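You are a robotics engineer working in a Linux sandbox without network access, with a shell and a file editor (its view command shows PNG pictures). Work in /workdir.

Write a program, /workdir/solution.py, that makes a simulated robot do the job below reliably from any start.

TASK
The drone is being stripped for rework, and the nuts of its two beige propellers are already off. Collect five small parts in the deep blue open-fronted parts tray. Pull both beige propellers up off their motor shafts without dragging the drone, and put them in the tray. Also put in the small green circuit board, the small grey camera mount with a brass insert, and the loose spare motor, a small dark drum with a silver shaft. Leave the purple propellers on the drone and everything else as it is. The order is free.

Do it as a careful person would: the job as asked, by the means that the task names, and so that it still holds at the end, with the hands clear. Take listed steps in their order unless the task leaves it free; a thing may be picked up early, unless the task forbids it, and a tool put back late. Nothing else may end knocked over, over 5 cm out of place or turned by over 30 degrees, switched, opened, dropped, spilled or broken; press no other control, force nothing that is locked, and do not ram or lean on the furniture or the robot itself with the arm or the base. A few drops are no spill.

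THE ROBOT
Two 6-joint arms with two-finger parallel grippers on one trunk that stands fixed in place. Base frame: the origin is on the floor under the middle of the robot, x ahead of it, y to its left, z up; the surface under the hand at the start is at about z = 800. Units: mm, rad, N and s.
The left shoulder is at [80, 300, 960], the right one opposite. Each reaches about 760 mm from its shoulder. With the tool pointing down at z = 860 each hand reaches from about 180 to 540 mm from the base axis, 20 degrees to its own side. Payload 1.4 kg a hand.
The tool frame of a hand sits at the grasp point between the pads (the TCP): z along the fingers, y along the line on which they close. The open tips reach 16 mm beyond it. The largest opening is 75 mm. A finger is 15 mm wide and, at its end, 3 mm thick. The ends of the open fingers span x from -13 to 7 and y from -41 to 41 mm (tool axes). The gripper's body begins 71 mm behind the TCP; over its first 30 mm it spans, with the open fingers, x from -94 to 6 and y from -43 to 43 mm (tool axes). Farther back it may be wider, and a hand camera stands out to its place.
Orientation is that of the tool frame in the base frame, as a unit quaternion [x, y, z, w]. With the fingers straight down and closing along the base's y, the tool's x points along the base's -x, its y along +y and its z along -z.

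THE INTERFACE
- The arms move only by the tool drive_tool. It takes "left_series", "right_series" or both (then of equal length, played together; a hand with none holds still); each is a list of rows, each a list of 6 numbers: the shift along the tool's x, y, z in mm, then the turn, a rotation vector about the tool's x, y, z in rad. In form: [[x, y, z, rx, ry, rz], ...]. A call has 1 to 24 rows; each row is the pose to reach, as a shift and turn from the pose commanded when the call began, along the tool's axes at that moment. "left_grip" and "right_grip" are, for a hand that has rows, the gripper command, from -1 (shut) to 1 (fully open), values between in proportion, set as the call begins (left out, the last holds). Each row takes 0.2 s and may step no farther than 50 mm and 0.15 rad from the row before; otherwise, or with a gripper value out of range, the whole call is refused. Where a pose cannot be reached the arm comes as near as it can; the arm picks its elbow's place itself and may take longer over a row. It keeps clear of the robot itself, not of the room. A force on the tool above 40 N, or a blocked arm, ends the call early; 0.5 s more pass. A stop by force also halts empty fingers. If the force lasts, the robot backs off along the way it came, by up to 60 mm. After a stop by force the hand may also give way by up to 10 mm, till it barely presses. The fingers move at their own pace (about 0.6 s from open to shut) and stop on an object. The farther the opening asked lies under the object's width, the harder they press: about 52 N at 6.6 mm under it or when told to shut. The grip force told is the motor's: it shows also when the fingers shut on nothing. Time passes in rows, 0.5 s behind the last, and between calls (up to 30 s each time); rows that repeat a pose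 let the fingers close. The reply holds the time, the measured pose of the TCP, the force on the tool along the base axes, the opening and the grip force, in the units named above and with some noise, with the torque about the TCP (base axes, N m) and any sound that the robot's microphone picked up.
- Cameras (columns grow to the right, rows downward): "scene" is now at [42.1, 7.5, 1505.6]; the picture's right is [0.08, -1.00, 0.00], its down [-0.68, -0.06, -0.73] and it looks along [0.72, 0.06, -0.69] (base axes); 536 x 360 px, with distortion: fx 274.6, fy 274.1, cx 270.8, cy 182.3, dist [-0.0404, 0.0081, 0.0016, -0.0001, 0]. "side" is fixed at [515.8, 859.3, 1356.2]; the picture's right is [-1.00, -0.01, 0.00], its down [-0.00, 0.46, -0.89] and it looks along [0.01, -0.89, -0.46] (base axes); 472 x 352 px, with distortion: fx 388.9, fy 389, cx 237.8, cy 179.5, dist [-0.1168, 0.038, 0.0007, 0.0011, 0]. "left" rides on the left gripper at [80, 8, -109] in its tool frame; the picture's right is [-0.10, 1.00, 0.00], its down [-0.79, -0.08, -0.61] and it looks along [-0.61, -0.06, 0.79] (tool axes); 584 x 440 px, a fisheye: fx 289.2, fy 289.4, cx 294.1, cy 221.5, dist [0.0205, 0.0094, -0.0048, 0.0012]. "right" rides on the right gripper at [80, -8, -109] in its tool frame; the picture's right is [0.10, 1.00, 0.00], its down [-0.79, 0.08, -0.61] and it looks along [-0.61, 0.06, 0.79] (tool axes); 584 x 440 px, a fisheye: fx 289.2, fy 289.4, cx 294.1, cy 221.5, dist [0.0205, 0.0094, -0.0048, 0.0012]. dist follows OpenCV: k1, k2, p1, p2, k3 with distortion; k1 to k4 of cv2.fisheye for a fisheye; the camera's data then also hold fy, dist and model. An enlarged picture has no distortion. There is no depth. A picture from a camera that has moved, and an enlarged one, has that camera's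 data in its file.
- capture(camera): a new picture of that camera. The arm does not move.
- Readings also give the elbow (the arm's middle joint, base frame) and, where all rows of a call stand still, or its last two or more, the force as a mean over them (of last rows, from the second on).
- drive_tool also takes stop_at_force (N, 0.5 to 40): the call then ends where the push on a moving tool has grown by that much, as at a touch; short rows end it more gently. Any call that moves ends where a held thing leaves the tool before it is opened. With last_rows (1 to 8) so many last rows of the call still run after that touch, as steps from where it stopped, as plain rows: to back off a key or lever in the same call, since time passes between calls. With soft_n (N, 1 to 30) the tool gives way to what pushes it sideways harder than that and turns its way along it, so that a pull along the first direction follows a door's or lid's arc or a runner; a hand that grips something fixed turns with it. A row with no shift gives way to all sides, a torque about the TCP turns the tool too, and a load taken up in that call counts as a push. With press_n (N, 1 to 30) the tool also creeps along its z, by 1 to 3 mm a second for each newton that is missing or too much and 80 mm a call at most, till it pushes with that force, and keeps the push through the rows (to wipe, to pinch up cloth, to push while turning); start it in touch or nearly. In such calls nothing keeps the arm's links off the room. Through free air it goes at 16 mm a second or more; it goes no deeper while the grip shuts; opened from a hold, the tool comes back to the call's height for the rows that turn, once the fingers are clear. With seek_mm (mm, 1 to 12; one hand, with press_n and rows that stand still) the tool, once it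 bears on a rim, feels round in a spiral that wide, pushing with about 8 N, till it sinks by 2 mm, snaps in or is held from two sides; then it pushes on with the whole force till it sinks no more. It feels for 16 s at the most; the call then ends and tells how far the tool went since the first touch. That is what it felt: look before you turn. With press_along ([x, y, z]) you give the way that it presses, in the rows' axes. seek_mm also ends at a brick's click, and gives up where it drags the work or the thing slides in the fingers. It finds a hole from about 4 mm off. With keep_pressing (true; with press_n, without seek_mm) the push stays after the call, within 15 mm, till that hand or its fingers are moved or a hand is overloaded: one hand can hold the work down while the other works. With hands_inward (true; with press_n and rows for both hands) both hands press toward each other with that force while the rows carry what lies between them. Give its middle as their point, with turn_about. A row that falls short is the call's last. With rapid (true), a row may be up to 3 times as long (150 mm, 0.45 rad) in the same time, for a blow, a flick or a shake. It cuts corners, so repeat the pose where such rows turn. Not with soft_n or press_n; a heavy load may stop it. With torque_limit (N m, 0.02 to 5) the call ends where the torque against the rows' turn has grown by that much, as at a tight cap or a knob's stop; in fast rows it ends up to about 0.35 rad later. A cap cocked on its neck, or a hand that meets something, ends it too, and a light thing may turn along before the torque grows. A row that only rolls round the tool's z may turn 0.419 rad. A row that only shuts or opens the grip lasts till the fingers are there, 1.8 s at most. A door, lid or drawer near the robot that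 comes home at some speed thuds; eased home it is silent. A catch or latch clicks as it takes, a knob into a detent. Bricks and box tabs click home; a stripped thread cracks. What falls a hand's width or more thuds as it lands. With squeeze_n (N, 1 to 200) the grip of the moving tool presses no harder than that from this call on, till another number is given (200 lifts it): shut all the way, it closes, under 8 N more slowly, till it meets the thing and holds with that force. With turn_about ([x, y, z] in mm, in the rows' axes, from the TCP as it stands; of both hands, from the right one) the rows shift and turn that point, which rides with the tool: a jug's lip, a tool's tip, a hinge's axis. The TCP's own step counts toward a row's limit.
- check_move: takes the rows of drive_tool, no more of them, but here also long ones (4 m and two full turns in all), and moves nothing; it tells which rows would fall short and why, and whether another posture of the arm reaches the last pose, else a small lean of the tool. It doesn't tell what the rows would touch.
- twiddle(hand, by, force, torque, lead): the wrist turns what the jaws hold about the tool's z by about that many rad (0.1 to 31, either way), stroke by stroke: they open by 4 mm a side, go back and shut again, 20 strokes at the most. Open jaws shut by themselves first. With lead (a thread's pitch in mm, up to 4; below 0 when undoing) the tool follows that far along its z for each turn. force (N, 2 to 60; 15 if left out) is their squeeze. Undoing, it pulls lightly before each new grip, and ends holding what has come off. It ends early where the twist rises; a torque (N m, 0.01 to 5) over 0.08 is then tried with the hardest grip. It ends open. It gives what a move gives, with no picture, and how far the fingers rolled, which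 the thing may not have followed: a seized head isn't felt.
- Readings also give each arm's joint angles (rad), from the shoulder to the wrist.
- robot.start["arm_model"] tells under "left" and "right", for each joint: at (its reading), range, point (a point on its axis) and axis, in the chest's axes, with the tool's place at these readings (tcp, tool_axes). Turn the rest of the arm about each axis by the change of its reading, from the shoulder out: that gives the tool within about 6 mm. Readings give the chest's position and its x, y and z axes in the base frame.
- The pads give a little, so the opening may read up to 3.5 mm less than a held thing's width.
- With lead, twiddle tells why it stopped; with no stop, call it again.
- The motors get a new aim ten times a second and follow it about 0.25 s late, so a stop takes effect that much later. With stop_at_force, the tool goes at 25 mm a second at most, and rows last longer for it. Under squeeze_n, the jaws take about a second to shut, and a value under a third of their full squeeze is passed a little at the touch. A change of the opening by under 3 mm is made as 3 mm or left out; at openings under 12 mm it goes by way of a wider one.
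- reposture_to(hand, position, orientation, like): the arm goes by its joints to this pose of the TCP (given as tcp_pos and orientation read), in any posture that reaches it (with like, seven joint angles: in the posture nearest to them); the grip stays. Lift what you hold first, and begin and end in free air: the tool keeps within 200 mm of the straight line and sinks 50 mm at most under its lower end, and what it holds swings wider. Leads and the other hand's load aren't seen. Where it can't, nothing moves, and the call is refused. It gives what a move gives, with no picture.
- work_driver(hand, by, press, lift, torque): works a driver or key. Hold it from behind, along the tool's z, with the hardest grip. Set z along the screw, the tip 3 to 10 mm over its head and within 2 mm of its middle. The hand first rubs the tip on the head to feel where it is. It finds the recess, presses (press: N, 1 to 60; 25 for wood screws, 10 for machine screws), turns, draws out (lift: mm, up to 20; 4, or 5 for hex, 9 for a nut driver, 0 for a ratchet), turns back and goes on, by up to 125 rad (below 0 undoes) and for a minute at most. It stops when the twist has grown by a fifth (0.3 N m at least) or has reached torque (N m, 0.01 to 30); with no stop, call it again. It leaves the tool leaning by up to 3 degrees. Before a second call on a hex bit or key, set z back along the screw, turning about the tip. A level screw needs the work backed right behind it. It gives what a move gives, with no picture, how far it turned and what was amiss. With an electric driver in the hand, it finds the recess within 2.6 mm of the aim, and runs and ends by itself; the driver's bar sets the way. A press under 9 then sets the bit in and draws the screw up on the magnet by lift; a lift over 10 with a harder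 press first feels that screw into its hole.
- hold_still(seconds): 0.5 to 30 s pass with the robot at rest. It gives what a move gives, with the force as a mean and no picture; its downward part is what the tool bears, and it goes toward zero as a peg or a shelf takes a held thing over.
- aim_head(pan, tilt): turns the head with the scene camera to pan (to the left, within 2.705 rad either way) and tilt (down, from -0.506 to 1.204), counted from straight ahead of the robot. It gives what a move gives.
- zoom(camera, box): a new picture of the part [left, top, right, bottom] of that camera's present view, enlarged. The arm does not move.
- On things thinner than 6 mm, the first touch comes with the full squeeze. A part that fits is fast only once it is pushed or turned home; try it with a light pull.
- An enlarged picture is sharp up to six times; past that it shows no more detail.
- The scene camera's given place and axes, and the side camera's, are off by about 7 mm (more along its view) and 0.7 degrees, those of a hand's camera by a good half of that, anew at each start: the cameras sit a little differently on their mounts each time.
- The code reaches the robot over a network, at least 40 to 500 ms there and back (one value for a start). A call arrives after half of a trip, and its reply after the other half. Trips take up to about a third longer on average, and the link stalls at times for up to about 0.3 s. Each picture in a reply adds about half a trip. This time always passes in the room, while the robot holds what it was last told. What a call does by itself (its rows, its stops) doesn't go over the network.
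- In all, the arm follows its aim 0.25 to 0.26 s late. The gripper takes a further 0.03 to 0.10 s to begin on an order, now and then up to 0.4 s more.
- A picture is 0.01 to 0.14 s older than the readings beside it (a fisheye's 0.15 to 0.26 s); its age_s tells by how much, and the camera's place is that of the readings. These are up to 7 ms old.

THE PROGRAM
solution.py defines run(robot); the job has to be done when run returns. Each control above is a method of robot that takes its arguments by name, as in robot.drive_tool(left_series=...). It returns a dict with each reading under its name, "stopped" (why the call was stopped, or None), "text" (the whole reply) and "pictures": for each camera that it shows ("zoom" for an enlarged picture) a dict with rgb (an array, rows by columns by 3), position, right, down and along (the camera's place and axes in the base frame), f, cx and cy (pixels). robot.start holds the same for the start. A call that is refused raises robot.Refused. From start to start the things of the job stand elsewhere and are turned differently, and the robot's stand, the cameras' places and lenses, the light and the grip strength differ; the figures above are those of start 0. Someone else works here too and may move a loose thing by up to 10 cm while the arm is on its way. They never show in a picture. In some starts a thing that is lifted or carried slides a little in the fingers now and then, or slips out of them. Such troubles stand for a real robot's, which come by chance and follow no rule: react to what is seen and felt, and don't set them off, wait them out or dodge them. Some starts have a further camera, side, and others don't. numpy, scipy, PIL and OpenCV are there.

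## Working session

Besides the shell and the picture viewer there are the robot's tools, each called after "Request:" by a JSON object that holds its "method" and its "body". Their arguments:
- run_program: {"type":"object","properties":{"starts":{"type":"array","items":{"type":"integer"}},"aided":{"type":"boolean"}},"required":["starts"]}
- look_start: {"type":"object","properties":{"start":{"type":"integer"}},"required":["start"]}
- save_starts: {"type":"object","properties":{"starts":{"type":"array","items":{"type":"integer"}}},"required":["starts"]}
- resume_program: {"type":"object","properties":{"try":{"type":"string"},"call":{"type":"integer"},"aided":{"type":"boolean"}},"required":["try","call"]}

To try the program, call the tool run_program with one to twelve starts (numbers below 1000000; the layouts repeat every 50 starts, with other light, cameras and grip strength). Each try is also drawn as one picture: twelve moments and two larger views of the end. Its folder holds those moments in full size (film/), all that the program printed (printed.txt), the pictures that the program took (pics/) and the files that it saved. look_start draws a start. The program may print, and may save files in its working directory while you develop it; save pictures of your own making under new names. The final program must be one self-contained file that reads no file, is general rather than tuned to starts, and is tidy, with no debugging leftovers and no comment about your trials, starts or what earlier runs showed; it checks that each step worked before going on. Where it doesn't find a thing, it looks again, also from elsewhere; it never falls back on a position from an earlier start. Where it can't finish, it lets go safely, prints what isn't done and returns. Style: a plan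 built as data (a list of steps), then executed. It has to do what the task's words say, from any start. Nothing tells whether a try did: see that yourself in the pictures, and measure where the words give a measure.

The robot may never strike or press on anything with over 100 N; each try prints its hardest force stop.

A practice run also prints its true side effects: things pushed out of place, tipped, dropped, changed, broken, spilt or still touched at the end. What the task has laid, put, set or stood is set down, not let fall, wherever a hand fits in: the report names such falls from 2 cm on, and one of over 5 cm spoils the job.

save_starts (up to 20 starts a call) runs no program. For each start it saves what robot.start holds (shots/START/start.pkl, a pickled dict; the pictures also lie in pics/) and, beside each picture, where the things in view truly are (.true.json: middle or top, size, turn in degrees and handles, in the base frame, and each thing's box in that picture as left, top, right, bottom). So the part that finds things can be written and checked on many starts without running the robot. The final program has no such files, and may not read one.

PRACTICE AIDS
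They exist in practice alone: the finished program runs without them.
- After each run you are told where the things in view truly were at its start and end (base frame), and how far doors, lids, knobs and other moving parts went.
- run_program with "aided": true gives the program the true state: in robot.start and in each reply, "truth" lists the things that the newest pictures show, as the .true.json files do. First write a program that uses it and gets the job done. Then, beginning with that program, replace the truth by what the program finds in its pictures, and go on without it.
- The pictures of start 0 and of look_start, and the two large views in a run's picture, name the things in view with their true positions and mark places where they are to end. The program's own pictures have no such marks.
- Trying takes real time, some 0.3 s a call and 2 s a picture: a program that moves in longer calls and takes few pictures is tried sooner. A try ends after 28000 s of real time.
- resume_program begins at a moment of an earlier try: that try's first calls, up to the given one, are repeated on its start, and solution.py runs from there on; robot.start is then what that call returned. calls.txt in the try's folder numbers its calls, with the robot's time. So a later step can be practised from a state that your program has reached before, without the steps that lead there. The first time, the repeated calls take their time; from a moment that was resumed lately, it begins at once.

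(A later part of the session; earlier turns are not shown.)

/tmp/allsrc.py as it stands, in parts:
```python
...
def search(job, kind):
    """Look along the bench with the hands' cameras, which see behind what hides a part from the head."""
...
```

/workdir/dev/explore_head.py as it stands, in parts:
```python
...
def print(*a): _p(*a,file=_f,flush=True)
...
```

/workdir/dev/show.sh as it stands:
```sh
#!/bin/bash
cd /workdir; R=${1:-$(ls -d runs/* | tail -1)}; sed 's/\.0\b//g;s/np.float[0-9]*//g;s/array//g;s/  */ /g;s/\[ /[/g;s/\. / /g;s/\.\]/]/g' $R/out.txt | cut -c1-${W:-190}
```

Request:
{"method": "run_program", "body": {"starts": [100,102,103,105,107,109,111,113,115,120], "aided": true}}

```text
start 100: the program ran to its end; ended at 165 s after 78 calls; force stops 0; side effects: spare motor was dropped, not set down; board was dropped, not set down; printed mount was dropped, not set down; spare motor was let fall 11 cm into its place; circuit board was let fall 10 cm into its place; printed camera mount was let fall 12 cm into its place; picture: runs/032_start100/film.png
truly, at the start (base frame, mm): propeller middle [716.0, 68.0, 842.0], turned -90.0 degrees; parts bin middle [478.0, 302.0, 862.0], turned 167.0 degrees; propeller middle [696.0, -124.0, 842.0], turned -90.0 degrees; spare motor middle [594.0, 6.0, 802.0], turned -168.0 degrees; circuit board middle [473.0, -12.0, 801.0], turned -137.0 degrees; printed camera mount middle [415.0, -11.0, 807.0], turned 52.0 degrees; brass insert middle [415.0, -11.0, 817.0], slid to 0.0 (shut 0.0, open 5.0); front left motor middle [698.0, -111.0, 831.0], turned to 0.0 degrees (shut 0.0, open 360.0); circuit board middle [650.0, 390.0, 806.0], turned -82.0 degrees; spare motor's bell middle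 [594.0, 6.0, 811.0], turned to -0.0 degrees (shut 0.0, open 360.0); battery pack middle [660.0, 550.0, 824.0], turned -90.0 degrees; solder reel middle [745.0, 270.0, 843.0], turned to -0.0 degrees (shut 0.0, open 360.0); solder dispenser middle [736.0, 270.0, 829.0], turned -90.0 degrees
truly, at the end (base frame, mm): propeller middle [716.0, 68.0, 842.0], turned -90.0 degrees; parts bin middle [478.0, 302.0, 862.0], turned 167.0 degrees; propeller middle [696.0, -124.0, 842.0], turned -90.0 degrees; spare motor middle [507.0, 639.0, 814.0], turned -5.0 degrees; circuit board middle [501.0, 60.0, 801.0], turned 91.0 degrees; printed camera mount middle [518.0, 528.0, 810.0], turned 118.0 degrees; front right motor middle [703.0, 70.0, 831.0], turned to 0.0 degrees (shut 0.0, open 360.0); front left motor middle [698.0, -111.0, 831.0], turned to 0.0 degrees (shut 0.0, open 360.0); racing drone middle [768.0, -22.0, 853.0], turned 117.0 degrees; front battery strap middle [791.0, -23.0, 865.0], turned to -0.0 degrees (shut -12.0, open 35.0); rear battery strap middle [817.0, -17.0, 865.0], turned to 0.0 degrees (shut -12.0, open 35.0); solder reel middle [745.0, 270.0, 843.0], turned to -0.0 degrees (shut 0.0, open 360.0); solder dispenser middle [736.0, 270.0, 829.0], turned -90.0 degrees; propeller middle [847.0, 74.0, 842.0], turned -90.0 degrees; silicone work mat middle [798.0, -25.0, 808.0], turned -90.0 degrees; rear right motor middle [839.0, 67.0, 831.0], turned to 0.0 degrees (shut 0.0, open 360.0)
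truly, parts that move: brass insert slides from 0 (shut) to 5 (open) mm: 0 at the start, 0 to 0 on the way, 0 at the end; front left motor turns from 0 (shut) to 360 (open) degrees: 0 at the start, 0 to 0 on the way, 0 at the end; spare motor's bell turns from 0 (shut) to 360 (open) degrees: -0 at the start, -0 to 0.2 on the way, 0.2 at the end; solder reel turns from 0 (shut) to 360 (open) degrees: -0 at the start, -0 to -0 on the way, -0 at the end; front right motor turns from 0 (shut) to 360 (open) degrees: 0 at the start, 0 to 0 on the way, 0 at the end; front battery strap turns from -12 (shut) to 35 (open) degrees: -0 at the start, -0 to -0 on the way, -0 at the end; rear battery strap turns from -12 (shut) to 35 (open) degrees: 0 at the start, 0 to 0 on the way, 0 at the end; rear right motor turns from 0 (shut) to 360 (open) degrees: 0 at the start, 0 to 0 on the way, 0 at the end

start 102: the program ran to its end; ended at 148 s after 74 calls; force stops 0; side effects: printed mount is still touched; insert is still touched; printed mount was dropped, not set down; printed camera mount was let fall 69 cm into its place; picture: runs/032_start102/film.png
truly, at the start (base frame, mm): propeller middle [666.0, 68.0, 842.0], turned -90.0 degrees; parts bin middle [402.0, 288.0, 862.0], turned -180.0 degrees; propeller middle [646.0, -124.0, 842.0], turned -90.0 degrees; spare motor middle [427.0, 141.0, 802.0], turned -48.0 degrees; circuit board middle [497.0, 70.0, 801.0], turned 24.0 degrees; printed camera mount middle [367.0, 83.0, 807.0], turned 110.0 degrees; spare motor's bell middle [427.0, 141.0, 811.0], turned to -0.0 degrees (shut 0.0, open 360.0); brass insert middle [367.0, 83.0, 817.0], slid to 0.0 (shut 0.0, open 5.0); circuit board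 middle [600.0, 390.0, 806.0], turned -82.0 degrees; solder reel middle [695.0, 270.0, 843.0], turned to -0.0 degrees (shut 0.0, open 360.0); solder dispenser middle [686.0, 270.0, 829.0], turned -90.0 degrees; front left motor middle [648.0, -111.0, 831.0], turned to 0.0 degrees (shut 0.0, open 360.0); battery pack middle [610.0, 550.0, 824.0], turned -90.0 degrees; front right motor middle [653.0, 70.0, 831.0], turned to 0.0 degrees (shut 0.0, open 360.0); battery checker middle [750.0, 390.0, 817.0], turned -86.0 degrees; black wire of the red pack middle [613.0, 625.0, 817.0]
truly, at the end (base frame, mm): propeller middle [666.0, 68.0, 842.0], turned -90.0 degrees; parts bin middle [402.0, 288.0, 862.0], turned -180.0 degrees; propeller middle [646.0, -124.0, 842.0], turned -90.0 degrees; spare motor middle [444.0, 703.0, 814.0], turned -170.0 degrees; circuit board middle [492.0, 83.0, 801.0], turned 24.0 degrees; printed camera mount middle [108.0, 5.0, 149.0], turned 73.0 degrees; front right motor middle [653.0, 70.0, 831.0], turned to 0.0 degrees (shut 0.0, open 360.0); racing drone middle [718.0, -22.0, 853.0], turned 117.0 degrees; front left motor middle [648.0, -111.0, 831.0], turned to 0.0 degrees (shut 0.0, open 360.0); front battery strap middle [741.0, -23.0, 865.0], turned to -0.0 degrees (shut -12.0, open 35.0); solder reel middle [695.0, 270.0, 843.0], turned to -0.0 degrees (shut 0.0, open 360.0); rear battery strap middle [767.0, -17.0, 865.0], turned to 0.0 degrees (shut -12.0, open 35.0); solder dispenser middle [686.0, 270.0, 829.0], turned -90.0 degrees; propeller nut middle [789.0, 67.0, 849.0], turned -90.0 degrees; propeller middle [797.0, 74.0, 842.0], turned -90.0 degrees; rear right motor middle [789.0, 67.0, 831.0], turned to 0.0 degrees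 (shut 0.0, open 360.0)
truly, parts that move: spare motor's bell turns from 0 (shut) to 360 (open) degrees: -0 at the start, -0.2 to 0.5 on the way, -0.2 at the end; brass insert slides from 0 (shut) to 5 (open) mm: 0 at the start, 0 to 0 on the way, 0 at the end; solder reel turns from 0 (shut) to 360 (open) degrees: -0 at the start, -0 to -0 on the way, -0 at the end; front left motor turns from 0 (shut) to 360 (open) degrees: 0 at the start, 0 to 0 on the way, 0 at the end; front right motor turns from 0 (shut) to 360 (open) degrees: 0 at the start, 0 to 0 on the way, 0 at the end; rear left motor turns from 0 (shut) to 360 (open) degrees: 0 at the start, 0 to 0 on the way, 0 at the end; front battery strap turns from -12 (shut) to 35 (open) degrees: -0 at the start, -0 to -0 on the way, -0 at the end; rear battery strap turns from -12 (shut) to 35 (open) degrees: 0 at the start, 0 to 0 on the way, 0 at the end

start 103: the program ran to its end; ended at 119 s after 59 calls; force stops 0; side effects: spare motor was dropped, not set down; spare motor was let fall 7 cm into its place; picture: runs/032_start103/film.png
truly, at the start (base frame, mm): propeller middle [766.0, 118.0, 842.0], turned -90.0 degrees; parts bin middle [490.0, 420.0, 862.0], turned -7.0 degrees; propeller middle [746.0, -74.0, 842.0], turned -90.0 degrees; spare motor middle [476.0, 215.0, 802.0], turned 97.0 degrees; circuit board middle [409.0, 241.0, 801.0], turned 114.0 degrees; printed camera mount middle [495.0, 89.0, 807.0], turned -139.0 degrees; spare motor's bell middle [476.0, 215.0, 811.0], turned to -0.0 degrees (shut 0.0, open 360.0); brass insert middle [495.0, 89.0, 817.0], slid to 0.0 (shut 0.0, open 5.0); circuit board middle [700.0, 440.0, 806.0], turned -82.0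 degrees; front left motor middle [748.0, -61.0, 831.0], turned to 0.0 degrees (shut 0.0, open 360.0)
truly, at the end (base frame, mm): propeller middle [766.0, 118.0, 842.0], turned -90.0 degrees; parts bin middle [490.0, 420.0, 862.0], turned -7.0 degrees; propeller middle [746.0, -74.0, 842.0], turned -90.0 degrees; spare motor middle [593.0, 235.0, 802.0], turned 111.0 degrees; circuit board middle [406.0, 183.0, 801.0], turned 129.0 degrees; printed camera mount middle [495.0, 89.0, 807.0], turned -139.0 degrees; spare motor's bell middle [593.0, 235.0, 811.0], turned to 0.3 degrees (shut 0.0, open 360.0); circuit board middle [700.0, 440.0, 806.0], turned -82.0 degrees; front right motor middle [753.0, 120.0, 831.0], turned to 0.0 degrees (shut 0.0, open 360.0); solder reel middle [795.0, 320.0, 843.0], turned to -0.0 degrees (shut 0.0, open 360.0); solder dispenser middle [786.0, 320.0, 829.0], turned -90.0 degrees
truly, parts that move: spare motor's bell turns from 0 (shut) to 360 (open) degrees: -0 at the start, -0 to 0.3 on the way, 0.3 at the end; brass insert slides from 0 (shut) to 5 (open) mm: 0 at the start, 0 to 0 on the way, 0 at the end; front left motor turns from 0 (shut) to 360 (open) degrees: 0 at the start, 0 to 0 on the way, 0 at the end; front right motor turns from 0 (shut) to 360 (open) degrees: 0 at the start, 0 to 0 on the way, 0 at the end; solder reel turns from 0 (shut) to 360 (open) degrees: -0 at the start, -0 to -0 on the way, -0 at the end; front battery strap turns from -12 (shut) to 35 (open) degrees: -0 at the start, -0 to -0 on the way, -0 at the end; rear battery strap turns from -12 (shut) to 35 (open) degrees: 0 at the start, 0 to 0 on the way, 0 at the end; rear right motor turns from 0 (shut) to 360 (open) degrees: 0 at the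 start, 0 to 0 on the way, 0 at the end

start 105: the program ran to its end; ended at 164 s after 79 calls; force stops 0; side effects: spare motor was dropped, not set down; board was dropped, not set down; printed mount was dropped, not set down; spare motor was let fall 13 cm into its place; circuit board was let fall 13 cm into its place; printed camera mount was let fall 10 cm into its place; picture: runs/032_start105/film.png
truly, at the start (base frame, mm): propeller middle [716.0, -32.0, 842.0], turned -90.0 degrees; parts bin middle [454.0, 244.0, 862.0], turned 128.0 degrees; propeller middle [696.0, -224.0, 842.0], turned -90.0 degrees; spare motor middle [474.0, 34.0, 802.0], turned -33.0 degrees; circuit board middle [388.0, 72.0, 801.0], turned -81.0 degrees; printed camera mount middle [532.0, -166.0, 807.0], turned -28.0 degrees; circuit board middle [650.0, 290.0, 806.0], turned -82.0 degrees; brass insert middle [532.0, -166.0, 817.0], slid to -0.0 (shut 0.0, open 5.0); battery pack middle [660.0, 450.0, 824.0], turned -90.0 degrees; spare motor's bell middle [474.0, 34.0, 811.0], turned to -0.0 degrees (shut 0.0, open 360.0); solder reel middle [745.0, 170.0, 843.0], turned to -0.0 degrees (shut 0.0, open 360.0); black wire of the red pack middle [663.0, 525.0, 817.0]; solder dispenser middle [736.0, 170.0, 829.0], turned -90.0 degrees; red wire of the red pack middle [672.0, 525.0, 817.0]; battery pack middle [740.0, 480.0, 824.0], turned -90.0 degrees; battery checker middle [800.0, 290.0, 817.0], turned -86.0 degrees
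truly, at the end (base frame, mm): propeller middle [716.0, -32.0, 842.0], turned -90.0 degrees; parts bin middle [454.0, 244.0, 862.0], turned 128.0 degrees; propeller middle [696.0, -224.0, 842.0], turned -90.0 degrees; spare motor middle [519.0, 551.0, 802.0], turned 127.0 degrees; circuit board middle [493.0, 82.0, 801.0], turned -147.0 degrees; printed camera mount middle [516.0, -139.0, 807.0], turned 53.0 degrees; front right motor middle [703.0, -30.0, 831.0], turned to 0.0 degrees (shut 0.0, open 360.0); solder reel middle [745.0, 170.0, 843.0], turned to -0.0 degrees (shut 0.0, open 360.0); solder dispenser middle [736.0, 170.0, 829.0], turned -90.0 degrees; racing drone middle [768.0, -122.0, 853.0], turned 117.0 degrees; front battery strap middle [791.0, -123.0, 865.0], turned to -0.0 degrees (shut -12.0, open 35.0); front left motor middle [698.0, -211.0, 831.0], turned to 0.0 degrees (shut 0.0, open 360.0); propeller nut middle [839.0, -33.0, 849.0], turned -90.0 degrees; propeller middle [847.0, -26.0, 842.0], turned -90.0 degrees; rear right motor middle [839.0, -33.0, 831.0], turned to 0.0 degrees (shut 0.0, open 360.0); rear battery strap middle [817.0, -117.0, 865.0], turned to 0.0 degrees (shut -12.0, open 35.0)
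truly, parts that move: brass insert slides from 0 (shut) to 5 (open) mm: -0 at the start, -0 to -0 on the way, 0 at the end; spare motor's bell turns from 0 (shut) to 360 (open) degrees: -0 at the start, -0.1 to -0 on the way, -0.1 at the end; solder reel turns from 0 (shut) to 360 (open) degrees: -0 at the start, -0 to -0 on the way, -0 at the end; front left motor turns from 0 (shut) to 360 (open) degrees: 0 at the start, 0 to 0 on the way, 0 at the end; front right motor turns from 0 (shut) to 360 (open) degrees: 0 at the start, 0 to 0 on the way, 0 at the end; front battery strap turns from -12 (shut) to 35 (open) degrees: -0 at the start, -0 to -0 on the way, -0 at the end; rear left motor turns from 0 (shut) to 360 (open) degrees: 0 at the start, 0 to 0 on the way, 0 at the end; rear right motor turns from 0 (shut) to 360 (open) degrees: 0 at the start, 0 to 0 on the way, 0 at the end

start 107: the program ran to its end; ended at 129 s after 68 calls; force stops 0; side effects: spare motor was dropped, not set down; board was dropped, not set down; printed mount was dropped, not set down; spare motor was let fall 13 cm into its place; circuit board was let fall 11 cm into its place; printed camera mount was let fall 11 cm into its place; picture: runs/032_start107/film.png
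truly, at the start (base frame, mm): propeller middle [716.0, 68.0, 842.0], turned -90.0 degrees; parts bin middle [448.0, 274.0, 862.0], turned -74.0 degrees; propeller middle [696.0, -124.0, 842.0], turned -90.0 degrees; spare motor middle [567.0, 111.0, 802.0], turned 158.0 degrees; circuit board middle [395.0, 142.0, 801.0], turned -97.0 degrees; printed camera mount middle [535.0, -63.0, 807.0], turned -69.0 degrees; spare motor's bell middle [567.0, 111.0, 811.0], turned to -0.0 degrees (shut 0.0, open 360.0); front left motor middle [698.0, -111.0, 831.0], turned to 0.0 degrees (shut 0.0, open 360.0); circuit board middle [650.0, 390.0, 806.0], turned -82.0 degrees; battery pack middle [660.0, 550.0, 824.0], turned -90.0 degrees; solder reel middle [745.0, 270.0, 843.0], turned to -0.0 degrees (shut 0.0, open 360.0); solder dispenser middle [736.0, 270.0, 829.0], turned -90.0 degrees
truly, at the end (base frame, mm): propeller middle [716.0, 68.0, 842.0], turned -90.0 degrees; parts bin middle [448.0, 274.0, 862.0], turned -74.0 degrees; propeller middle [696.0, -124.0, 842.0], turned -90.0 degrees; circuit board middle [626.0, 176.0, 806.0], turned -4.0 degrees; printed camera mount middle [448.0, -28.0, 807.0], turned -79.0 degrees
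truly, parts that move: spare motor's bell turns from 0 (shut) to 360 (open) degrees: -0 at the start, -0 to 0.1 on the way, 0.1 at the end; front left motor turns from 0 (shut) to 360 (open) degrees: 0 at the start, 0 to 0 on the way, 0 at the end; solder reel turns from 0 (shut) to 360 (open) degrees: -0 at the start, -0 to -0 on the way, -0 at the end; front right motor turns from 0 (shut) to 360 (open) degrees: 0 at the start, 0 to 0 on the way, 0 at the end; front battery strap turns from -12 (shut) to 35 (open) degrees: -0 at the start, -0 to -0 on the way, -0 at the end; rear right motor turns from 0 (shut) to 360 (open) degrees: 0 at the start, 0 to 0 on the way, 0 at the end; rear battery strap turns from -12 (shut) to 35 (open) degrees: 0 at the start, 0 to 0 on the way, 0 at the end; brass insert slides from 0 (shut) to 5 (open) mm: -0 at the start, -0 to -0 on the way, 0 at the end

start 109: the program ran to its end; ended at 171 s after 75 calls; force stops 0; side effects: spare motor was dropped, not set down; board was dropped, not set down; printed mount was dropped, not set down; spare motor was let fall 10 cm into its place; circuit board was let fall 11 cm into its place; printed camera mount was let fall 12 cm into its place; picture: runs/032_start109/film.png
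truly, at the start (base frame, mm): propeller middle [666.0, 18.0, 842.0], turned -90.0 degrees; parts bin middle [398.0, 241.0, 862.0], turned -86.0 degrees; propeller middle [646.0, -174.0, 842.0], turned -90.0 degrees; spare motor middle [447.0, 105.0, 802.0], turned -44.0 degrees; circuit board middle [393.0, -39.0, 801.0], turned 48.0 degrees; printed camera mount middle [458.0, -13.0, 807.0], turned -41.0 degrees; spare motor's bell middle [447.0, 105.0, 811.0], turned to -0.0 degrees (shut 0.0, open 360.0); circuit board middle [600.0, 340.0, 806.0], turned -82.0 degrees; front left motor middle [648.0, -161.0, 831.0], turned to 0.0 degrees (shut 0.0, open 360.0); battery pack middle [610.0, 500.0, 824.0], turned -90.0 degrees; brass insert middle [458.0, -13.0, 817.0], slid to 0.0 (shut 0.0, open 5.0); solder reel middle [695.0, 220.0, 843.0], turned to -0.0 degrees (shut 0.0, open 360.0); solder dispenser middle [686.0, 220.0, 829.0], turned -90.0 degrees; black wire of the red pack middle [613.0, 575.0, 817.0]; red wire of the red pack middle [622.0, 575.0, 817.0]; battery checker middle [750.0, 340.0, 817.0], turned -86.0 degrees
truly, at the end (base frame, mm): propeller middle [666.0, 18.0, 842.0], turned -90.0 degrees; parts bin middle [398.0, 241.0, 862.0], turned -86.0 degrees; propeller middle [646.0, -174.0, 842.0], turned -90.0 degrees; circuit board middle [428.0, -170.0, 801.0], turned -37.0 degrees; printed camera mount middle [477.0, 768.0, 811.0], turned -130.0 degrees; front left motor middle [648.0, -161.0, 831.0], turned to 0.0 degrees (shut 0.0, open 360.0); front right motor middle [653.0, 20.0, 831.0], turned to 0.0 degrees (shut 0.0, open 360.0); racing drone middle [718.0, -72.0, 853.0], turned 117.0 degrees; front battery strap middle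 [741.0, -73.0, 865.0], turned to -0.0 degrees (shut -12.0, open 35.0); rear battery strap middle [767.0, -67.0, 865.0], turned to 0.0 degrees (shut -12.0, open 35.0); propeller nut middle [784.0, -164.0, 849.0], turned -90.0 degrees; propeller middle [777.0, -155.0, 842.0], turned -90.0 degrees; silicone work mat middle [748.0, -75.0, 808.0], turned -90.0 degrees; rear left motor middle [784.0, -164.0, 831.0], turned to 0.0 degrees (shut 0.0, open 360.0); propeller nut middle [789.0, 17.0, 849.0], turned -90.0 degrees; propeller middle [797.0, 24.0, 842.0], turned -90.0 degrees
truly, parts that move: spare motor's bell turns from 0 (shut) to 360 (open) degrees: -0 at the start, -0 to 1.2 on the way, 1.2 at the end; front left motor turns from 0 (shut) to 360 (open) degrees: 0 at the start, 0 to 0 on the way, 0 at the end; brass insert slides from 0 (shut) to 5 (open) mm: 0 at the start, 0 to 0 on the way, 0 at the end; solder reel turns from 0 (shut) to 360 (open) degrees: -0 at the start, -0 to -0 on the way, -0 at the end; front battery strap turns from -12 (shut) to 35 (open) degrees: -0 at the start, -0 to -0 on the way, -0 at the end; front right motor turns from 0 (shut) to 360 (open) degrees: 0 at the start, 0 to 0 on the way, 0 at the end; rear left motor turns from 0 (shut) to 360 (open) degrees: 0 at the start, 0 to 0 on the way, 0 at the end; rear battery strap turns from -12 (shut) to 35 (open) degrees: 0 at the start, 0 to 0 on the way, 0 at the end

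start 111: the program ran to its end; ended at 138 s after 75 calls; force stops 0; side effects: spare motor was dropped, not set down; board was dropped, not set down; printed mount was dropped, not set down; spare motor was let fall 11 cm into its place; circuit board was let fall 13 cm into its place; printed camera mount was let fall 11 cm into its place; picture: runs/032_start111/film.png
truly, at the start (base frame, mm): propeller middle [766.0, 18.0, 842.0], turned -90.0 degrees; parts bin middle [481.0, 271.0, 862.0], turned 109.0 degrees; propeller middle [746.0, -174.0, 842.0], turned -90.0 degrees; spare motor middle [594.0, 107.0, 802.0], turned -39.0 degrees; circuit board middle [404.0, 21.0, 801.0], turned -75.0 degrees; printed camera mount middle [520.0, 114.0, 807.0], turned 114.0 degrees; circuit board middle [700.0, 340.0, 806.0], turned -82.0 degrees; battery pack middle [710.0, 500.0, 824.0], turned -90.0 degrees; spare motor's bell middle [594.0, 107.0, 811.0], turned to -0.0 degrees (shut 0.0, open 360.0); front left motor middle [748.0, -161.0, 831.0], turned to 0.0 degrees (shut 0.0, open 360.0); battery pack middle [790.0, 530.0, 824.0], turned -90.0 degrees
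truly, at the end (base frame, mm): propeller middle [766.0, 18.0, 842.0], turned -90.0 degrees; parts bin middle [481.0, 271.0, 862.0], turned 109.0 degrees; propeller middle [746.0, -174.0, 842.0], turned -90.0 degrees; spare motor middle [611.0, 536.0, 802.0], turned 83.0 degrees; circuit board middle [599.0, 490.0, 801.0], turned -50.0 degrees; printed camera mount middle [567.0, 123.0, 807.0], turned 45.0 degrees; spare motor's bell middle [611.0, 536.0, 811.0], turned to -0.1 degrees (shut 0.0, open 360.0); battery pack middle [710.0, 500.0, 824.0], turned -90.0 degrees; black wire of the red pack middle [713.0, 575.0, 817.0]; red wire of the red pack middle [722.0, 575.0, 817.0]; plug of the red pack middle [710.0, 627.0, 809.0], turned 0.0 degrees; circuit board middle [700.0, 340.0, 806.0], turned -82.0 degrees; battery pack middle [790.0, 530.0, 824.0], turned -90.0 degrees; black wire of the green pack middle [793.0, 605.0, 817.0]; red wire of the green pack middle [802.0, 605.0, 817.0]; battery pack middle [715.0, 710.0, 824.0], turned -90.0 degrees
truly, parts that move: spare motor's bell turns from 0 (shut) to 360 (open) degrees: -0 at the start, -0.1 to -0 on the way, -0.1 at the end; front left motor turns from 0 (shut) to 360 (open) degrees: 0 at the start, 0 to 0 on the way, 0 at the end; front right motor turns from 0 (shut) to 360 (open) degrees: 0 at the start, 0 to 0 on the way, 0 at the end; solder reel turns from 0 (shut) to 360 (open) degrees: -0 at the start, -0 to -0 on the way, -0 at the end; front battery strap turns from -12 (shut) to 35 (open) degrees: -0 at the start, -0 to -0 on the way, -0 at the end; rear right motor turns from 0 (shut) to 360 (open) degrees: 0 at the start, 0 to 0 on the way, 0 at the end; brass insert slides from 0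 (shut) to 5 (open) mm: 0 at the start, 0 to 0 on the way, 0 at the end

start 113: the program ran to its end; ended at 154 s after 76 calls; force stops 0; side effects: spare motor was dropped, not set down; board was dropped, not set down; printed mount was dropped, not set down; spare motor was let fall 10 cm into its place; circuit board was let fall 13 cm into its place; printed camera mount was let fall 12 cm into its place; picture: runs/032_start113/film.png
truly, at the start (base frame, mm): propeller middle [766.0, 18.0, 842.0], turned -90.0 degrees; parts bin middle [525.0, 350.0, 862.0], turned -65.0 degrees; propeller middle [746.0, -174.0, 842.0], turned -90.0 degrees; circuit board middle [528.0, 141.0, 801.0], turned 57.0 degrees; printed camera mount middle [452.0, -25.0, 807.0], turned 82.0 degrees; brass insert middle [452.0, -25.0, 817.0], slid to -0.0 (shut 0.0, open 5.0); spare motor's bell middle [609.0, -28.0, 811.0], turned to -0.0 degrees (shut 0.0, open 360.0); front left motor middle [748.0, -161.0, 831.0], turned to 0.0 degrees (shut 0.0, open 360.0); circuit board middle [700.0, 340.0, 806.0], turned -82.0 degrees
truly, at the end (base frame, mm): propeller middle [766.0, 18.0, 842.0], turned -90.0 degrees; parts bin middle [525.0, 350.0, 862.0], turned -65.0 degrees; propeller middle [746.0, -174.0, 842.0], turned -90.0 degrees; spare motor middle [570.0, 622.0, 814.0], turned 139.0 degrees; circuit board middle [647.0, 103.0, 803.0], turned -21.0 degrees; printed camera mount middle [507.0, 8.0, 807.0], turned 132.0 degrees; front right motor middle [753.0, 20.0, 831.0], turned to 0.0 degrees (shut 0.0, open 360.0); solder reel middle [795.0, 220.0, 843.0], turned to -0.0 degrees (shut 0.0, open 360.0); solder dispenser middle [786.0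, 220.0, 829.0], turned -90.0 degrees; racing drone middle [818.0, -72.0, 853.0], turned 117.0 degrees; front battery strap middle [841.0, -73.0, 865.0], turned to -0.0 degrees (shut -12.0, open 35.0); propeller nut middle [889.0, 17.0, 849.0], turned -90.0 degrees; propeller middle [897.0, 24.0, 842.0], turned -90.0 degrees; rear right motor middle [889.0, 17.0, 831.0], turned to 0.0 degrees (shut 0.0, open 360.0); rear battery strap middle [867.0, -67.0, 865.0], turned to 0.0 degrees (shut -12.0, open 35.0); circuit board middle [700.0, 340.0, 806.0], turned -82.0 degrees
truly, parts that move: brass insert slides from 0 (shut) to 5 (open) mm: -0 at the start, -0 to -0 on the way, 0 at the end; spare motor's bell turns from 0 (shut) to 360 (open) degrees: -0 at the start, -0 to 0.1 on the way, 0.1 at the end; front left motor turns from 0 (shut) to 360 (open) degrees: 0 at the start, 0 to 0 on the way, 0 at the end; front right motor turns from 0 (shut) to 360 (open) degrees: 0 at the start, 0 to 0 on the way, 0 at the end; front battery strap turns from -12 (shut) to 35 (open) degrees: -0 at the start, -0 to -0 on the way, -0 at the end; rear battery strap turns from -12 (shut) to 35 (open) degrees: 0 at the start, 0 to 0 on the way, 0 at the end; rear right motor turns from 0 (shut) to 360 (open) degrees: 0 at the start, 0 to 0 on the way, 0 at the end; solder reel turns from 0 (shut) to 360 (open) degrees: -0 at the start, -0 to -0 on the way, -0 at the end

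start 115: the program ran to its end; ended at 172 s after 73 calls; force stops 0; side effects: spare motor was dropped, not set down; printed mount was dropped, not set down; spare motor was let fall 11 cm into its place; printed camera mount was let fall 10 cm into its place; picture: runs/032_start115/film.png
truly, at the start (base frame, mm): propeller middle [766.0, 118.0, 842.0], turned -90.0 degrees; parts bin middle [464.0, 424.0, 862.0], turned -162.0 degrees; propeller middle [746.0, -74.0, 842.0], turned -90.0 degrees; spare motor middle [514.0, 231.0, 802.0], turned -32.0 degrees; circuit board middle [606.0, 145.0, 801.0], turned 166.0 degrees; printed camera mount middle [565.0, -33.0, 807.0], turned -87.0 degrees; spare motor's bell middle [514.0, 231.0, 811.0], turned to -0.0 degrees (shut 0.0, open 360.0); circuit board middle [700.0, 440.0, 806.0], turned -82.0 degrees; front left motor middle [748.0, -61.0, 831.0], turned to 0.0 degrees (shut 0.0, open 360.0)
truly, at the end (base frame, mm): propeller middle [766.0, 118.0, 842.0], turned -90.0 degrees; parts bin middle [464.0, 424.0, 862.0], turned -162.0 degrees; propeller middle [746.0, -74.0, 842.0], turned -90.0 degrees; spare motor middle [504.0, 75.0, 802.0], turned -68.0 degrees; circuit board middle [561.0, 95.0, 801.0], turned 176.0 degrees; printed camera mount middle [531.0, 154.0, 810.0], turned -21.0 degrees; spare motor's bell middle [504.0, 75.0, 811.0], turned to -0.4 degrees (shut 0.0, open 360.0); front right motor middle [753.0, 120.0, 831.0], turned to 0.0 degrees (shut 0.0, open 360.0); front left motor middle [748.0, -61.0, 831.0], turned to 0.0 degrees (shut 0.0, open 360.0); racing drone middle [818.0, 28.0, 853.0], turned 117.0 degrees; front battery strap middle [841.0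, 27.0, 865.0], turned to -0.0 degrees (shut -12.0, open 35.0); rear battery strap middle [867.0, 33.0, 865.0], turned to 0.0 degrees (shut -12.0, open 35.0); solder reel middle [795.0, 320.0, 843.0], turned to -0.0 degrees (shut 0.0, open 360.0); propeller nut middle [889.0, 117.0, 849.0], turned -90.0 degrees; propeller middle [897.0, 124.0, 842.0], turned -90.0 degrees; silicone work mat middle [848.0, 25.0, 808.0], turned -90.0 degrees
truly, parts that move: spare motor's bell turns from 0 (shut) to 360 (open) degrees: -0 at the start, -0.4 to -0 on the way, -0.4 at the end; front left motor turns from 0 (shut) to 360 (open) degrees: 0 at the start, 0 to 0 on the way, 0 at the end; front right motor turns from 0 (shut) to 360 (open) degrees: 0 at the start, 0 to 0 on the way, 0 at the end; solder reel turns from 0 (shut) to 360 (open) degrees: -0 at the start, -0 to -0 on the way, -0 at the end; front battery strap turns from -12 (shut) to 35 (open) degrees: -0 at the start, -0 to -0 on the way, -0 at the end; rear right motor turns from 0 (shut) to 360 (open) degrees: 0 at the start, 0 to 0 on the way, 0 at the end; brass insert slides from 0 (shut) to 5 (open) mm: -0 at the start, -0 to -0 on the way, 0 at the end; rear battery strap turns from -12 (shut) to 35 (open) degrees: 0 at the start, 0 to 0 on the way, 0 at the end

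start 120: the program ran to its end; ended at 143 s after 73 calls; force stops 0; side effects: spare motor was dropped, not set down; printed mount was dropped, not set down; spare motor was let fall 10 cm into its place; printed camera mount was let fall 10 cm into its place; picture: runs/032_start120/film.png
truly, at the start (base frame, mm): propeller middle [766.0, 118.0, 842.0], turned -90.0 degrees; parts bin middle [494.0, 446.0, 862.0], turned 62.0 degrees; propeller middle [746.0, -74.0, 842.0], turned -90.0 degrees; spare motor middle [563.0, 66.0, 802.0], turned -160.0 degrees; circuit board middle [558.0, 164.0, 801.0], turned 154.0 degrees; printed camera mount middle [506.0, 162.0, 807.0], turned 86.0 degrees; brass insert middle [506.0, 162.0, 817.0], slid to 0.0 (shut 0.0, open 5.0); spare motor's bell middle [563.0, 66.0, 811.0], turned to -0.0 degrees (shut 0.0, open 360.0); circuit board middle [700.0, 440.0, 806.0], turned -82.0 degrees; solder reel middle [795.0, 320.0, 843.0], turned to -0.0 degrees (shut 0.0, open 360.0); front right motor middle [753.0, 120.0, 831.0], turned to 0.0 degrees (shut 0.0, open 360.0); solder dispenser middle [786.0, 320.0, 829.0], turned -90.0 degrees; front left motor middle [748.0, -61.0, 831.0], turned to 0.0 degrees (shut 0.0, open 360.0)
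truly, at the end (base frame, mm): propeller middle [766.0, 118.0, 842.0], turned -90.0 degrees; parts bin middle [494.0, 446.0, 862.0], turned 62.0 degrees; propeller middle [746.0, -74.0, 842.0], turned -90.0 degrees; circuit board middle [551.0, 170.0, 801.0], turned 153.0 degrees; printed camera mount middle [505.0, 30.0, 811.0], turned -115.0 degrees; spare motor's bell middle [653.0, 248.0, 814.0], turned to 0.5 degrees (shut 0.0, open 360.0); front right motor middle [753.0, 120.0, 831.0], turned to 0.0 degrees (shut 0.0, open 360.0); solder reel middle [795.0, 320.0, 843.0], turned to -0.0 degrees (shut 0.0, open 360.0); solder dispenser middle [786.0, 320.0, 829.0], turned -90.0 degrees; front left motor middle [748.0, -61.0, 831.0], turned to 0.0 degrees (shut 0.0, open 360.0); racing drone middle [818.0, 28.0, 853.0], turned 117.0 degrees; front battery strap middle [841.0, 27.0, 865.0], turned to -0.0 degrees (shut -12.0, open 35.0); circuit board middle [700.0, 440.0, 806.0], turned -82.0 degrees; rear battery strap middle [867.0, 33.0, 865.0], turned to 0.0 degrees (shut -12.0, open 35.0); propeller nut middle [889.0, 117.0, 849.0], turned -90.0 degrees; propeller middle [897.0, 124.0, 842.0], turned -90.0 degrees
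truly, parts that move: brass insert slides from 0 (shut) to 5 (open) mm: 0 at the start, 0 to 0 on the way, 0 at the end; spare motor's bell turns from 0 (shut) to 360 (open) degrees: -0 at the start, -0 to 0.5 on the way, 0.5 at the end; solder reel turns from 0 (shut) to 360 (open) degrees: -0 at the start, -0 to -0 on the way, -0 at the end; front right motor turns from 0 (shut) to 360 (open) degrees: 0 at the start, 0 to 0 on the way, 0 at the end; front left motor turns from 0 (shut) to 360 (open) degrees: 0 at the start, 0 to 0 on the way, 0 at the end; front battery strap turns from -12 (shut) to 35 (open) degrees: -0 at the start, -0 to -0 on the way, -0 at the end; rear battery strap turns from -12 (shut) to 35 (open) degrees: 0 at the start, 0 to 0 on the way, 0 at the end; rear right motor turns from 0 (shut) to 360 (open) degrees: 0 at the start, 0 to 0 on the way, 0 at the end
```

```bash
cd /workdir && for s in 100 102 103 105 107 109 111 113 115 120; do echo == $s; W=150 dev/show.sh runs/032_start$s | grep "DROPPED\|EXC\|TRUE\|STOPPED\|heard" | head -14; done
```

```text
== 100
[29] DROPPED motor 75 [410 590 800] T[507, 639, 814, -5, 90]
[41] TEXT heard: thud
[41] DROPPED mount 75 [460 510 800] T[518, 528, 810, 118, 135]
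[51] TEXT heard: thud
[51] DROPPED board 75 [440 50 800] T[501, 60, 801, 91, 180]
[63] TRUE motor [507, 639, 814] -5 90
[67] TRUE mount [518, 528, 810] 118 135
[71] TRUE board [501, 60, 801] 91 180
== 102
[30] TEXT heard: thud
[30] DROPPED motor 75 [420 610 800] 
[42] TEXT heard: thud, thud
[42] DROPPED mount 75 [360 40 800] T[107, 6, 149, 75, 130]
[51] EXC Trouble('the fingers missed the board')
[63] TRUE motor [444, 703, 814] -170 90
[67] TRUE mount [108, 5, 149] 74 129
[68] EXC AttributeError("'NoneType' object has no attribute 'pose'")
[68] TRUE board [492, 83, 801] 24 0
== 103
[27] STOPPED stopped in row 8 (left hand): the held thing left the tool; the commanded pose is now the measured one
[27] EXC Trouble('stopped in row 8 (left hand): the held thing left the tool; the commanded pose is now the measured one')
[31] EXC Trouble('the mount is not where it was')
[33] EXC Trouble('the board is not where it was')
[45] TRUE motor [593, 235, 802] 111 0
[50] TRUE mount [495, 89, 807] -139 0
[54] TRUE board [409, 241, 801] 114 0
== 105
[30] DROPPED motor 75 [470 530 800] T[519, 551, 802, 127, 0]
[41] TEXT heard: thud
[41] DROPPED mount 75 [400 -60 800] T[516, -139, 807, 53, 0]
[52] TEXT heard: thud
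[52] DROPPED board 75 [480 70 800] T[493, 82, 801, -147, 0]
[64] TRUE motor [519, 551, 802] 127 0
[69] TRUE mount [516, -139, 807] 53 0
[74] TRUE board [493, 82, 801] -147 0
== 107
[28] TEXT heard: thud
[28] DROPPED motor 75 [450 490 800] T[493, 488, 802, -144, 0]
[38] DROPPED mount 75 [420 -10 800] T[448, -28, 807, -79, 0]
[49] TEXT heard: thud
[49] DROPPED board 65 [460 100 800] T[626, 176, 806, -4, 180]
[61] TRUE mount [448, -28, 807] -79 0
[66] TRUE board [626, 176, 806] -4 180
[68] EXC AttributeError("'NoneType' object has no attribute 'pose'")
== 109
[30] TEXT heard: thud, thud
[30] DROPPED motor 75 [430 480 800] T[387, 435, 802, 126, 0]
[41] TEXT heard: thud
[41] DROPPED mount 75 [380 660 800] T[477, 768, 811, -130, 144]
[53] TEXT heard: thud
[53] DROPPED board 75 [420 20 800] T[428, -170, 801, -37, 180]
[65] TRUE mount [477, 768, 811] -130 144
[69] TRUE board [428, -170, 801] -37 180
== 111
[29] TEXT heard: thud
[29] DROPPED motor 75 [470 540 800] T[611, 536, 802, 83, 0]
[39] TEXT heard: thud
[39] DROPPED mount 45 [520 120 800] T[567, 123, 807, 45, 0]
[50] TEXT heard: thud
[50] DROPPED board 75 [470 440 800] T[599, 490, 801, -50, 180]
[62] TRUE motor [611, 536, 802] 83 0
[66] TRUE mount [567, 123, 807] 45 0
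[70] TRUE board [599, 490, 801] -50 180
== 113
[29] TEXT heard: thud
[29] DROPPED motor 75 [460 520 800] T[570, 622, 814, 139, 90]
[40] TEXT heard: thud
[40] DROPPED mount 75 [450 30 800] T[507, 8, 807, 132, 0]
[51] TEXT heard: thud
[51] DROPPED board 75 [490 150 800] T[647, 103, 803, -21, 172]
[63] TRUE motor [570, 622, 814] 139 90
[67] TRUE mount [507, 8, 807] 132 0
[71] TRUE board [647, 103, 803] -21 172
== 115
[28] TEXT heard: thud
[28] DROPPED motor 75 [470 70 800] T[504, 75, 802, -68, 0]
[38] TEXT heard: thud
[38] DROPPED mount 75 [510 170 800] T[531, 154, 810, -21, 135]
[47] EXC Trouble('the fingers missed the board')
[59] TRUE motor [504, 75, 802] -68 0
[63] TRUE mount [531, 154, 810] -21 135
[67] TRUE board [561, 95, 801] 176 0
== 120
[28] TEXT heard: thud
[28] DROPPED motor 75 [450 270 800] T[656, 248, 805, -127, 15]
[38] TEXT heard: thud
[38] DROPPED mount 75 [480 20 800] T[505, 30, 811, -115, 144]
[47] EXC Trouble('the fingers missed the board')
[59] TRUE motor [656, 248, 805] -127 15
[63] TRUE mount [505, 30, 811] -115 144
[67] TRUE board [551, 170, 801] 153 0
```

```bash
cd /workdir && for s in 102 115 120; do echo == $s; W=170 dev/show.sh runs/032_start$s | grep -B12 "missed the board" | grep -v "glide left [45] False"| head -14; done; echo; W=170 dev/show.sh runs/031_start67 | grep -B12 "TROUBLE the fingers missed the board"; W=170 dev/show.sh runs/032_start103 | sed -n 16,32p
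```

```text
== 102
[42] DROPPED mount 75 [360 40 800] T[107, 6, 149, 75, 130]
[42] grip board left lean 14 36 66 24
[44] fix left [-3.7 1.2 -0.3 0.7 0.5 -0.3] 386
[44] seen board (([0.3, 0.1, 0 ]), 1, 0.62)
[46] fix left [-0.6 0.4 1 0.1 -0 -0.1] 354
[46] seen board (([-0.6, -0.1, 0 ]), 0, 0.64)
[48] glide left 5 True [-0.2 -0 7.4] [0.3 6 18.1 -25.2 0.4 1.6] [2.4 3.8 -11.2 5.5 0.5 0.3]
[48] lean [0.1 0.1 -0.4]
[49] down [0.3 -0.3 -1 ] T[497, 70, 801, 24, 0]
[50] shut 10.9 [-0.8 -1.2 -2.4] T[498, 66, 801, 25, 0]
[51] EXC Trouble('the fingers missed the board')
== 115
[38] DROPPED mount 75 [510 170 800] T[531, 154, 810, -21, 135]
[38] grip board left lean 28 36 66 21
[40] fix left [0.9 -0.9 1.6 -0.5 -0.2 -0 ] 309
[40] seen board (([-0.4, 0 , 0 ]), -2, 0.58)
[42] fix left [0.4 0.1 0.4 -0.1 0.1 -0 ] 300
[42] seen board (([0.1, 0.2, 0 ]), 1, 0.59)
[44] glide left 6 True [1.3 0.3 6.6] [-0.1 6.7 13.1 -15.9 3.3 -1 ] [0.4 -0.5 -3.1 0.2 1.8 -0.9]
[44] lean [-0.8 0.6 1 ]
[45] down [-0.9 1.8 0.1] T[561, 95, 801, 176, 0]
[46] shut 0 [-2.9 0.3 -0.4] T[561, 95, 801, 176, 0]
[47] EXC Trouble('the fingers missed the board')
== 120
[38] DROPPED mount 75 [480 20 800] T[505, 30, 811, -115, 144]
[38] grip board left lean 0 36 66 27
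[40] fix left [-2.2 -2.9 -1.4 -0.5 0.3 -0.3] 162
[40] seen board (([1.1, 0.3, 0 ]), -1, 0.52)
[42] fix left [-0.6 -0.4 0.6 0 -0.3 -0 ] 224
[42] seen board (([-0.6, -0.3, 0 ]), 1, 0.57)
[44] glide left 5 True [2.8 -2.5 6.8] [2.4 1.2 24.5 -13.4 -0.9 1.8] [-0 1.6 -11.1 2.9 -2.6 -2.1]
[44] lean [-1 3.6 0.2]
[45] down [-1.7 4 -1.1] T[558, 164, 801, 154, 0]
[46] shut 10.9 [-1.5 6.2 -2 ] T[564, 162, 801, 154, 0]
[47] EXC Trouble('the fingers missed the board')

[53] STEP put the circuit board in the tray 101.2
[53] grip board left lean 0 36 66 31
[55] fix left [1.2 0.6 -0.3 0.2 -0.3 0.2] 220
[55] seen board (([-0.2, -0.4, 0 ]), 0, 0.62)
[56] glide left 5 False [2.5 0.8 0.7] [-4.7 1.5 1.3 3.4 1.9 -2 ] [1.7 -0.9 -4.6 2.2 0.8 1.6]
[57] fix left [0.3 -0.3 0.2 0 -0 -0 ] 160
[57] seen board (([0.1, 0.1, 0 ]), 0, 0.67)
[58] glide left 5 False [1.8 -0.1 0.9] [-3.8 -1.6 6.8 -2.9 -2.2 0.2] [0.3 -0.4 -4.2 3.2 1.3 0.9]
[59] glide left 6 True [0.9 -0.1 6.4] [-2.4 8.3 13.2 -21 -3.1 -0.4] [-0.9 -0.9 -2.2 2.3 0.7 1 ]
[59] lean [-0.9 0.2 0.6]
[60] down [-0.5 0.6 -1.6] T[350, 48, 801, -25, 0]
[61] shut 11.1 [-1.1 -0.2 -1.9] T[348, 46, 802, -25, 0]
[62] TROUBLE the fingers missed the board
[27] STOPPED stopped in row 8 (left hand): the held thing left the tool; the commanded pose is now the measured one
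[27] TEXT stopped in row 8 (left hand): the held thing left the tool; the commanded pose is now the measured one
[27] EXC Trouble('stopped in row 8 (left hand): the held thing left the tool; the commanded pose is now the measured one')
[27] grip mount left lean 7 32 62 28
[29] fix left [-0.6 2.4 -0.5 0.5 0.2 0.2] 414
[29] seen mount (([-0.6, -0.4, 0 ]), 0, 1.81)
[30] glide left 5 False [1.3 0.9 2.1] [-2.7 5.8 -2.3 3.3 0.2 -0.4] [-0.4 -0.3 -0.4 0.5 -0.7 1.3]
[31] fix left [-0.3 0.5 -1.4 -0 -0 -0.1] 394
[31] seen mount None
[31] EXC Trouble('the mount is not where it was')
[31] grip board left lean 14 36 66 26
[33] fix left [1.4 -3.1 0.9 -0.5 -0.3 -0.1] 122
[33] seen board None
[33] EXC Trouble('the board is not where it was')
[44] survey [493.2 412.7 800 ] 262 0.98 ('mount', ([494.5, 81.7, 800 ]), 40, 1.79) ('motor', ([590 , 225.5, 800 ]), 0, 1.75) ('board', ([408.9, 233.6, 800 ]), 23, 0.49) (
[45] TRUE motor [593, 235, 802] 111 0
[48] fix left [-1.4 -0.1 0.2 0 0.3 -0.1] 293
```

```bash
cd /workdir && cat > dev/t62.py <<'E'
import re,glob,sys,numpy as np
np.set_printoptions(precision=1,suppress=True,linewidth=190)
kind=sys.argv[1]
rows=[]
for f in sorted(glob.glob('/workdir/runs/0*/out.txt')):
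    if int(f.split('/')[-2][:3])<int(sys.argv[2]): continue
    cur=None
    for l in open(f):
        m=re.search(r"\] grip (\w+) (\w+) lean (\d+)",l)
        if m: cur=dict(k=m[1],lean=int(m[3]),run=f.split('/')[-2])
        if not cur or cur['k']!=kind: continue
        for key in('lean','down'):
            m=re.search(r"\] %s \[([^\]]*)\]"%key,l)
            if m: cur[key+'_']=np.array(m[1].split(),float)
        m=re.search(r"\] shut ([\d.]+) \[([^\]]*)\]",l)
        if m and 'down_' in cur:
            s=np.array(m[2].split(),float);a=np.radians(cur['lean'])
            up=lambda v: -(v[2]*np.cos(a))+v[0]*np.sin(a)*-1
            rows.append((cur['run'],cur['lean'],float(m[1]),up(cur['down_'])-up(cur['lean_']),up(s)-up(cur['lean_']),np.hypot(*(s-cur['lean_'])[:2])));cur=None
rows.sort(key=lambda r:-r[4])
for r in rows[:22]: print(r[0],r[1],r[2],np.round(r[3:],1))
print(len(rows),np.percentile([r[3] for r in rows],[10,50,90]),np.percentile([r[4] for r in rows],[10,50,90]),[r[:3] for r in rows[22:] if abs(r[2]-rows[-1][2])>14])
E
python3 dev/t62.py board 25; python3 dev/t62.py propeller 25 | tail -12
```

```text
Traceback (most recent call last):
  File "/workdir/dev/t62.py", line 19, in <module>
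    rows.append((cur['run'],cur['lean'],float(m[1]),up(cur['down_'])-up(cur['lean_']),up(s)-up(cur['lean_']),np.hypot(*(s-cur['lean_'])[:2])));cur=None
                                                                        ~~~^^^^^^^^^
KeyError: 'lean_'
Traceback (most recent call last):
  File "/workdir/dev/t62.py", line 19, in <module>
    rows.append((cur['run'],cur['lean'],float(m[1]),up(cur['down_'])-up(cur['lean_']),up(s)-up(cur['lean_']),np.hypot(*(s-cur['lean_'])[:2])));cur=None
                                                                        ~~~^^^^^^^^^
KeyError: 'lean_'
```

```bash
cd /workdir && sed -i "s/if m and 'down_' in cur:/if m and 'down_' in cur and 'lean_' in cur:/" dev/t62.py && python3 dev/t62.py board 25; python3 dev/t62.py propeller 25 | tail -12
```

```text
031_start67 0 11.1 [2.2 2.5 0.4]
032_start115 28 0.0 [0.8 2.2 2.1]
032_start120 0 10.9 [1.3 2.2 2.6]
032_start102 14 10.9 [0.5 2.2 1.6]
031_start74 35 34.7 [1.2 2.1 1.8]
028_start66 21 34.9 [0.8 1.6 0.9]
032_start100 21 34.8 [0.8 1.3 2.2]
031_start106 14 34.8 [1.1 1.2 1.2]
028_start60 7 34.8 [1.1 1.2 0.3]
031_start70 0 35.0 [0.9 1.2 0.9]
031_start57 14 34.7 [1.  1.1 0.4]
031_start67 14 34.9 [0.7 1.  0.2]
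032_start105 42 34.8 [0.5 1.  1. ]
028_start58 35 34.9 [1.1 0.9 1.9]
032_start107 14 34.7 [0.8 0.9 0.6]
028_start65 28 34.8 [0.8 0.9 0.4]
031_start72 0 35.0 [0.7 0.8 0.9]
031_start71 0 34.8 [0.8 0.8 0.2]
031_start74 35 34.7 [0.9 0.7 1.9]
032_start111 0 35.1 [0.6 0.7 0.3]
031_start63 0 35.0 [0.9 0.7 0.6]
032_start109 0 35.0 [0.6 0.7 0.3]
36 [0.4 0.7 1.1] [0.4 0.8 2.2] []
028_start65 35 12.4 [0.8 1.  0.9]
028_start58 35 12.7 [0.9 0.9 1.9]
031_start57 35 12.9 [1.  0.9 2.3]
031_start61 35 11.2 [1.1 0.9 1.1]
028_start69 35 11.2 [1.1 0.9 2.1]
031_start61 35 12.4 [0.4 0.9 1.1]
031_start72 35 11.2 [0.9 0.9 0.8]
031_start67 35 11.2 [0.8 0.9 1.6]
028_start53 35 11.2 [0.7 0.9 1.6]
028_start62 35 11.0 [0.8 0.8 1. ]
028_start56 35 12.8 [0.8 0.8 1.2]
48 [0.4 0.7 1.1] [0.5 0.8 1.2] []
```

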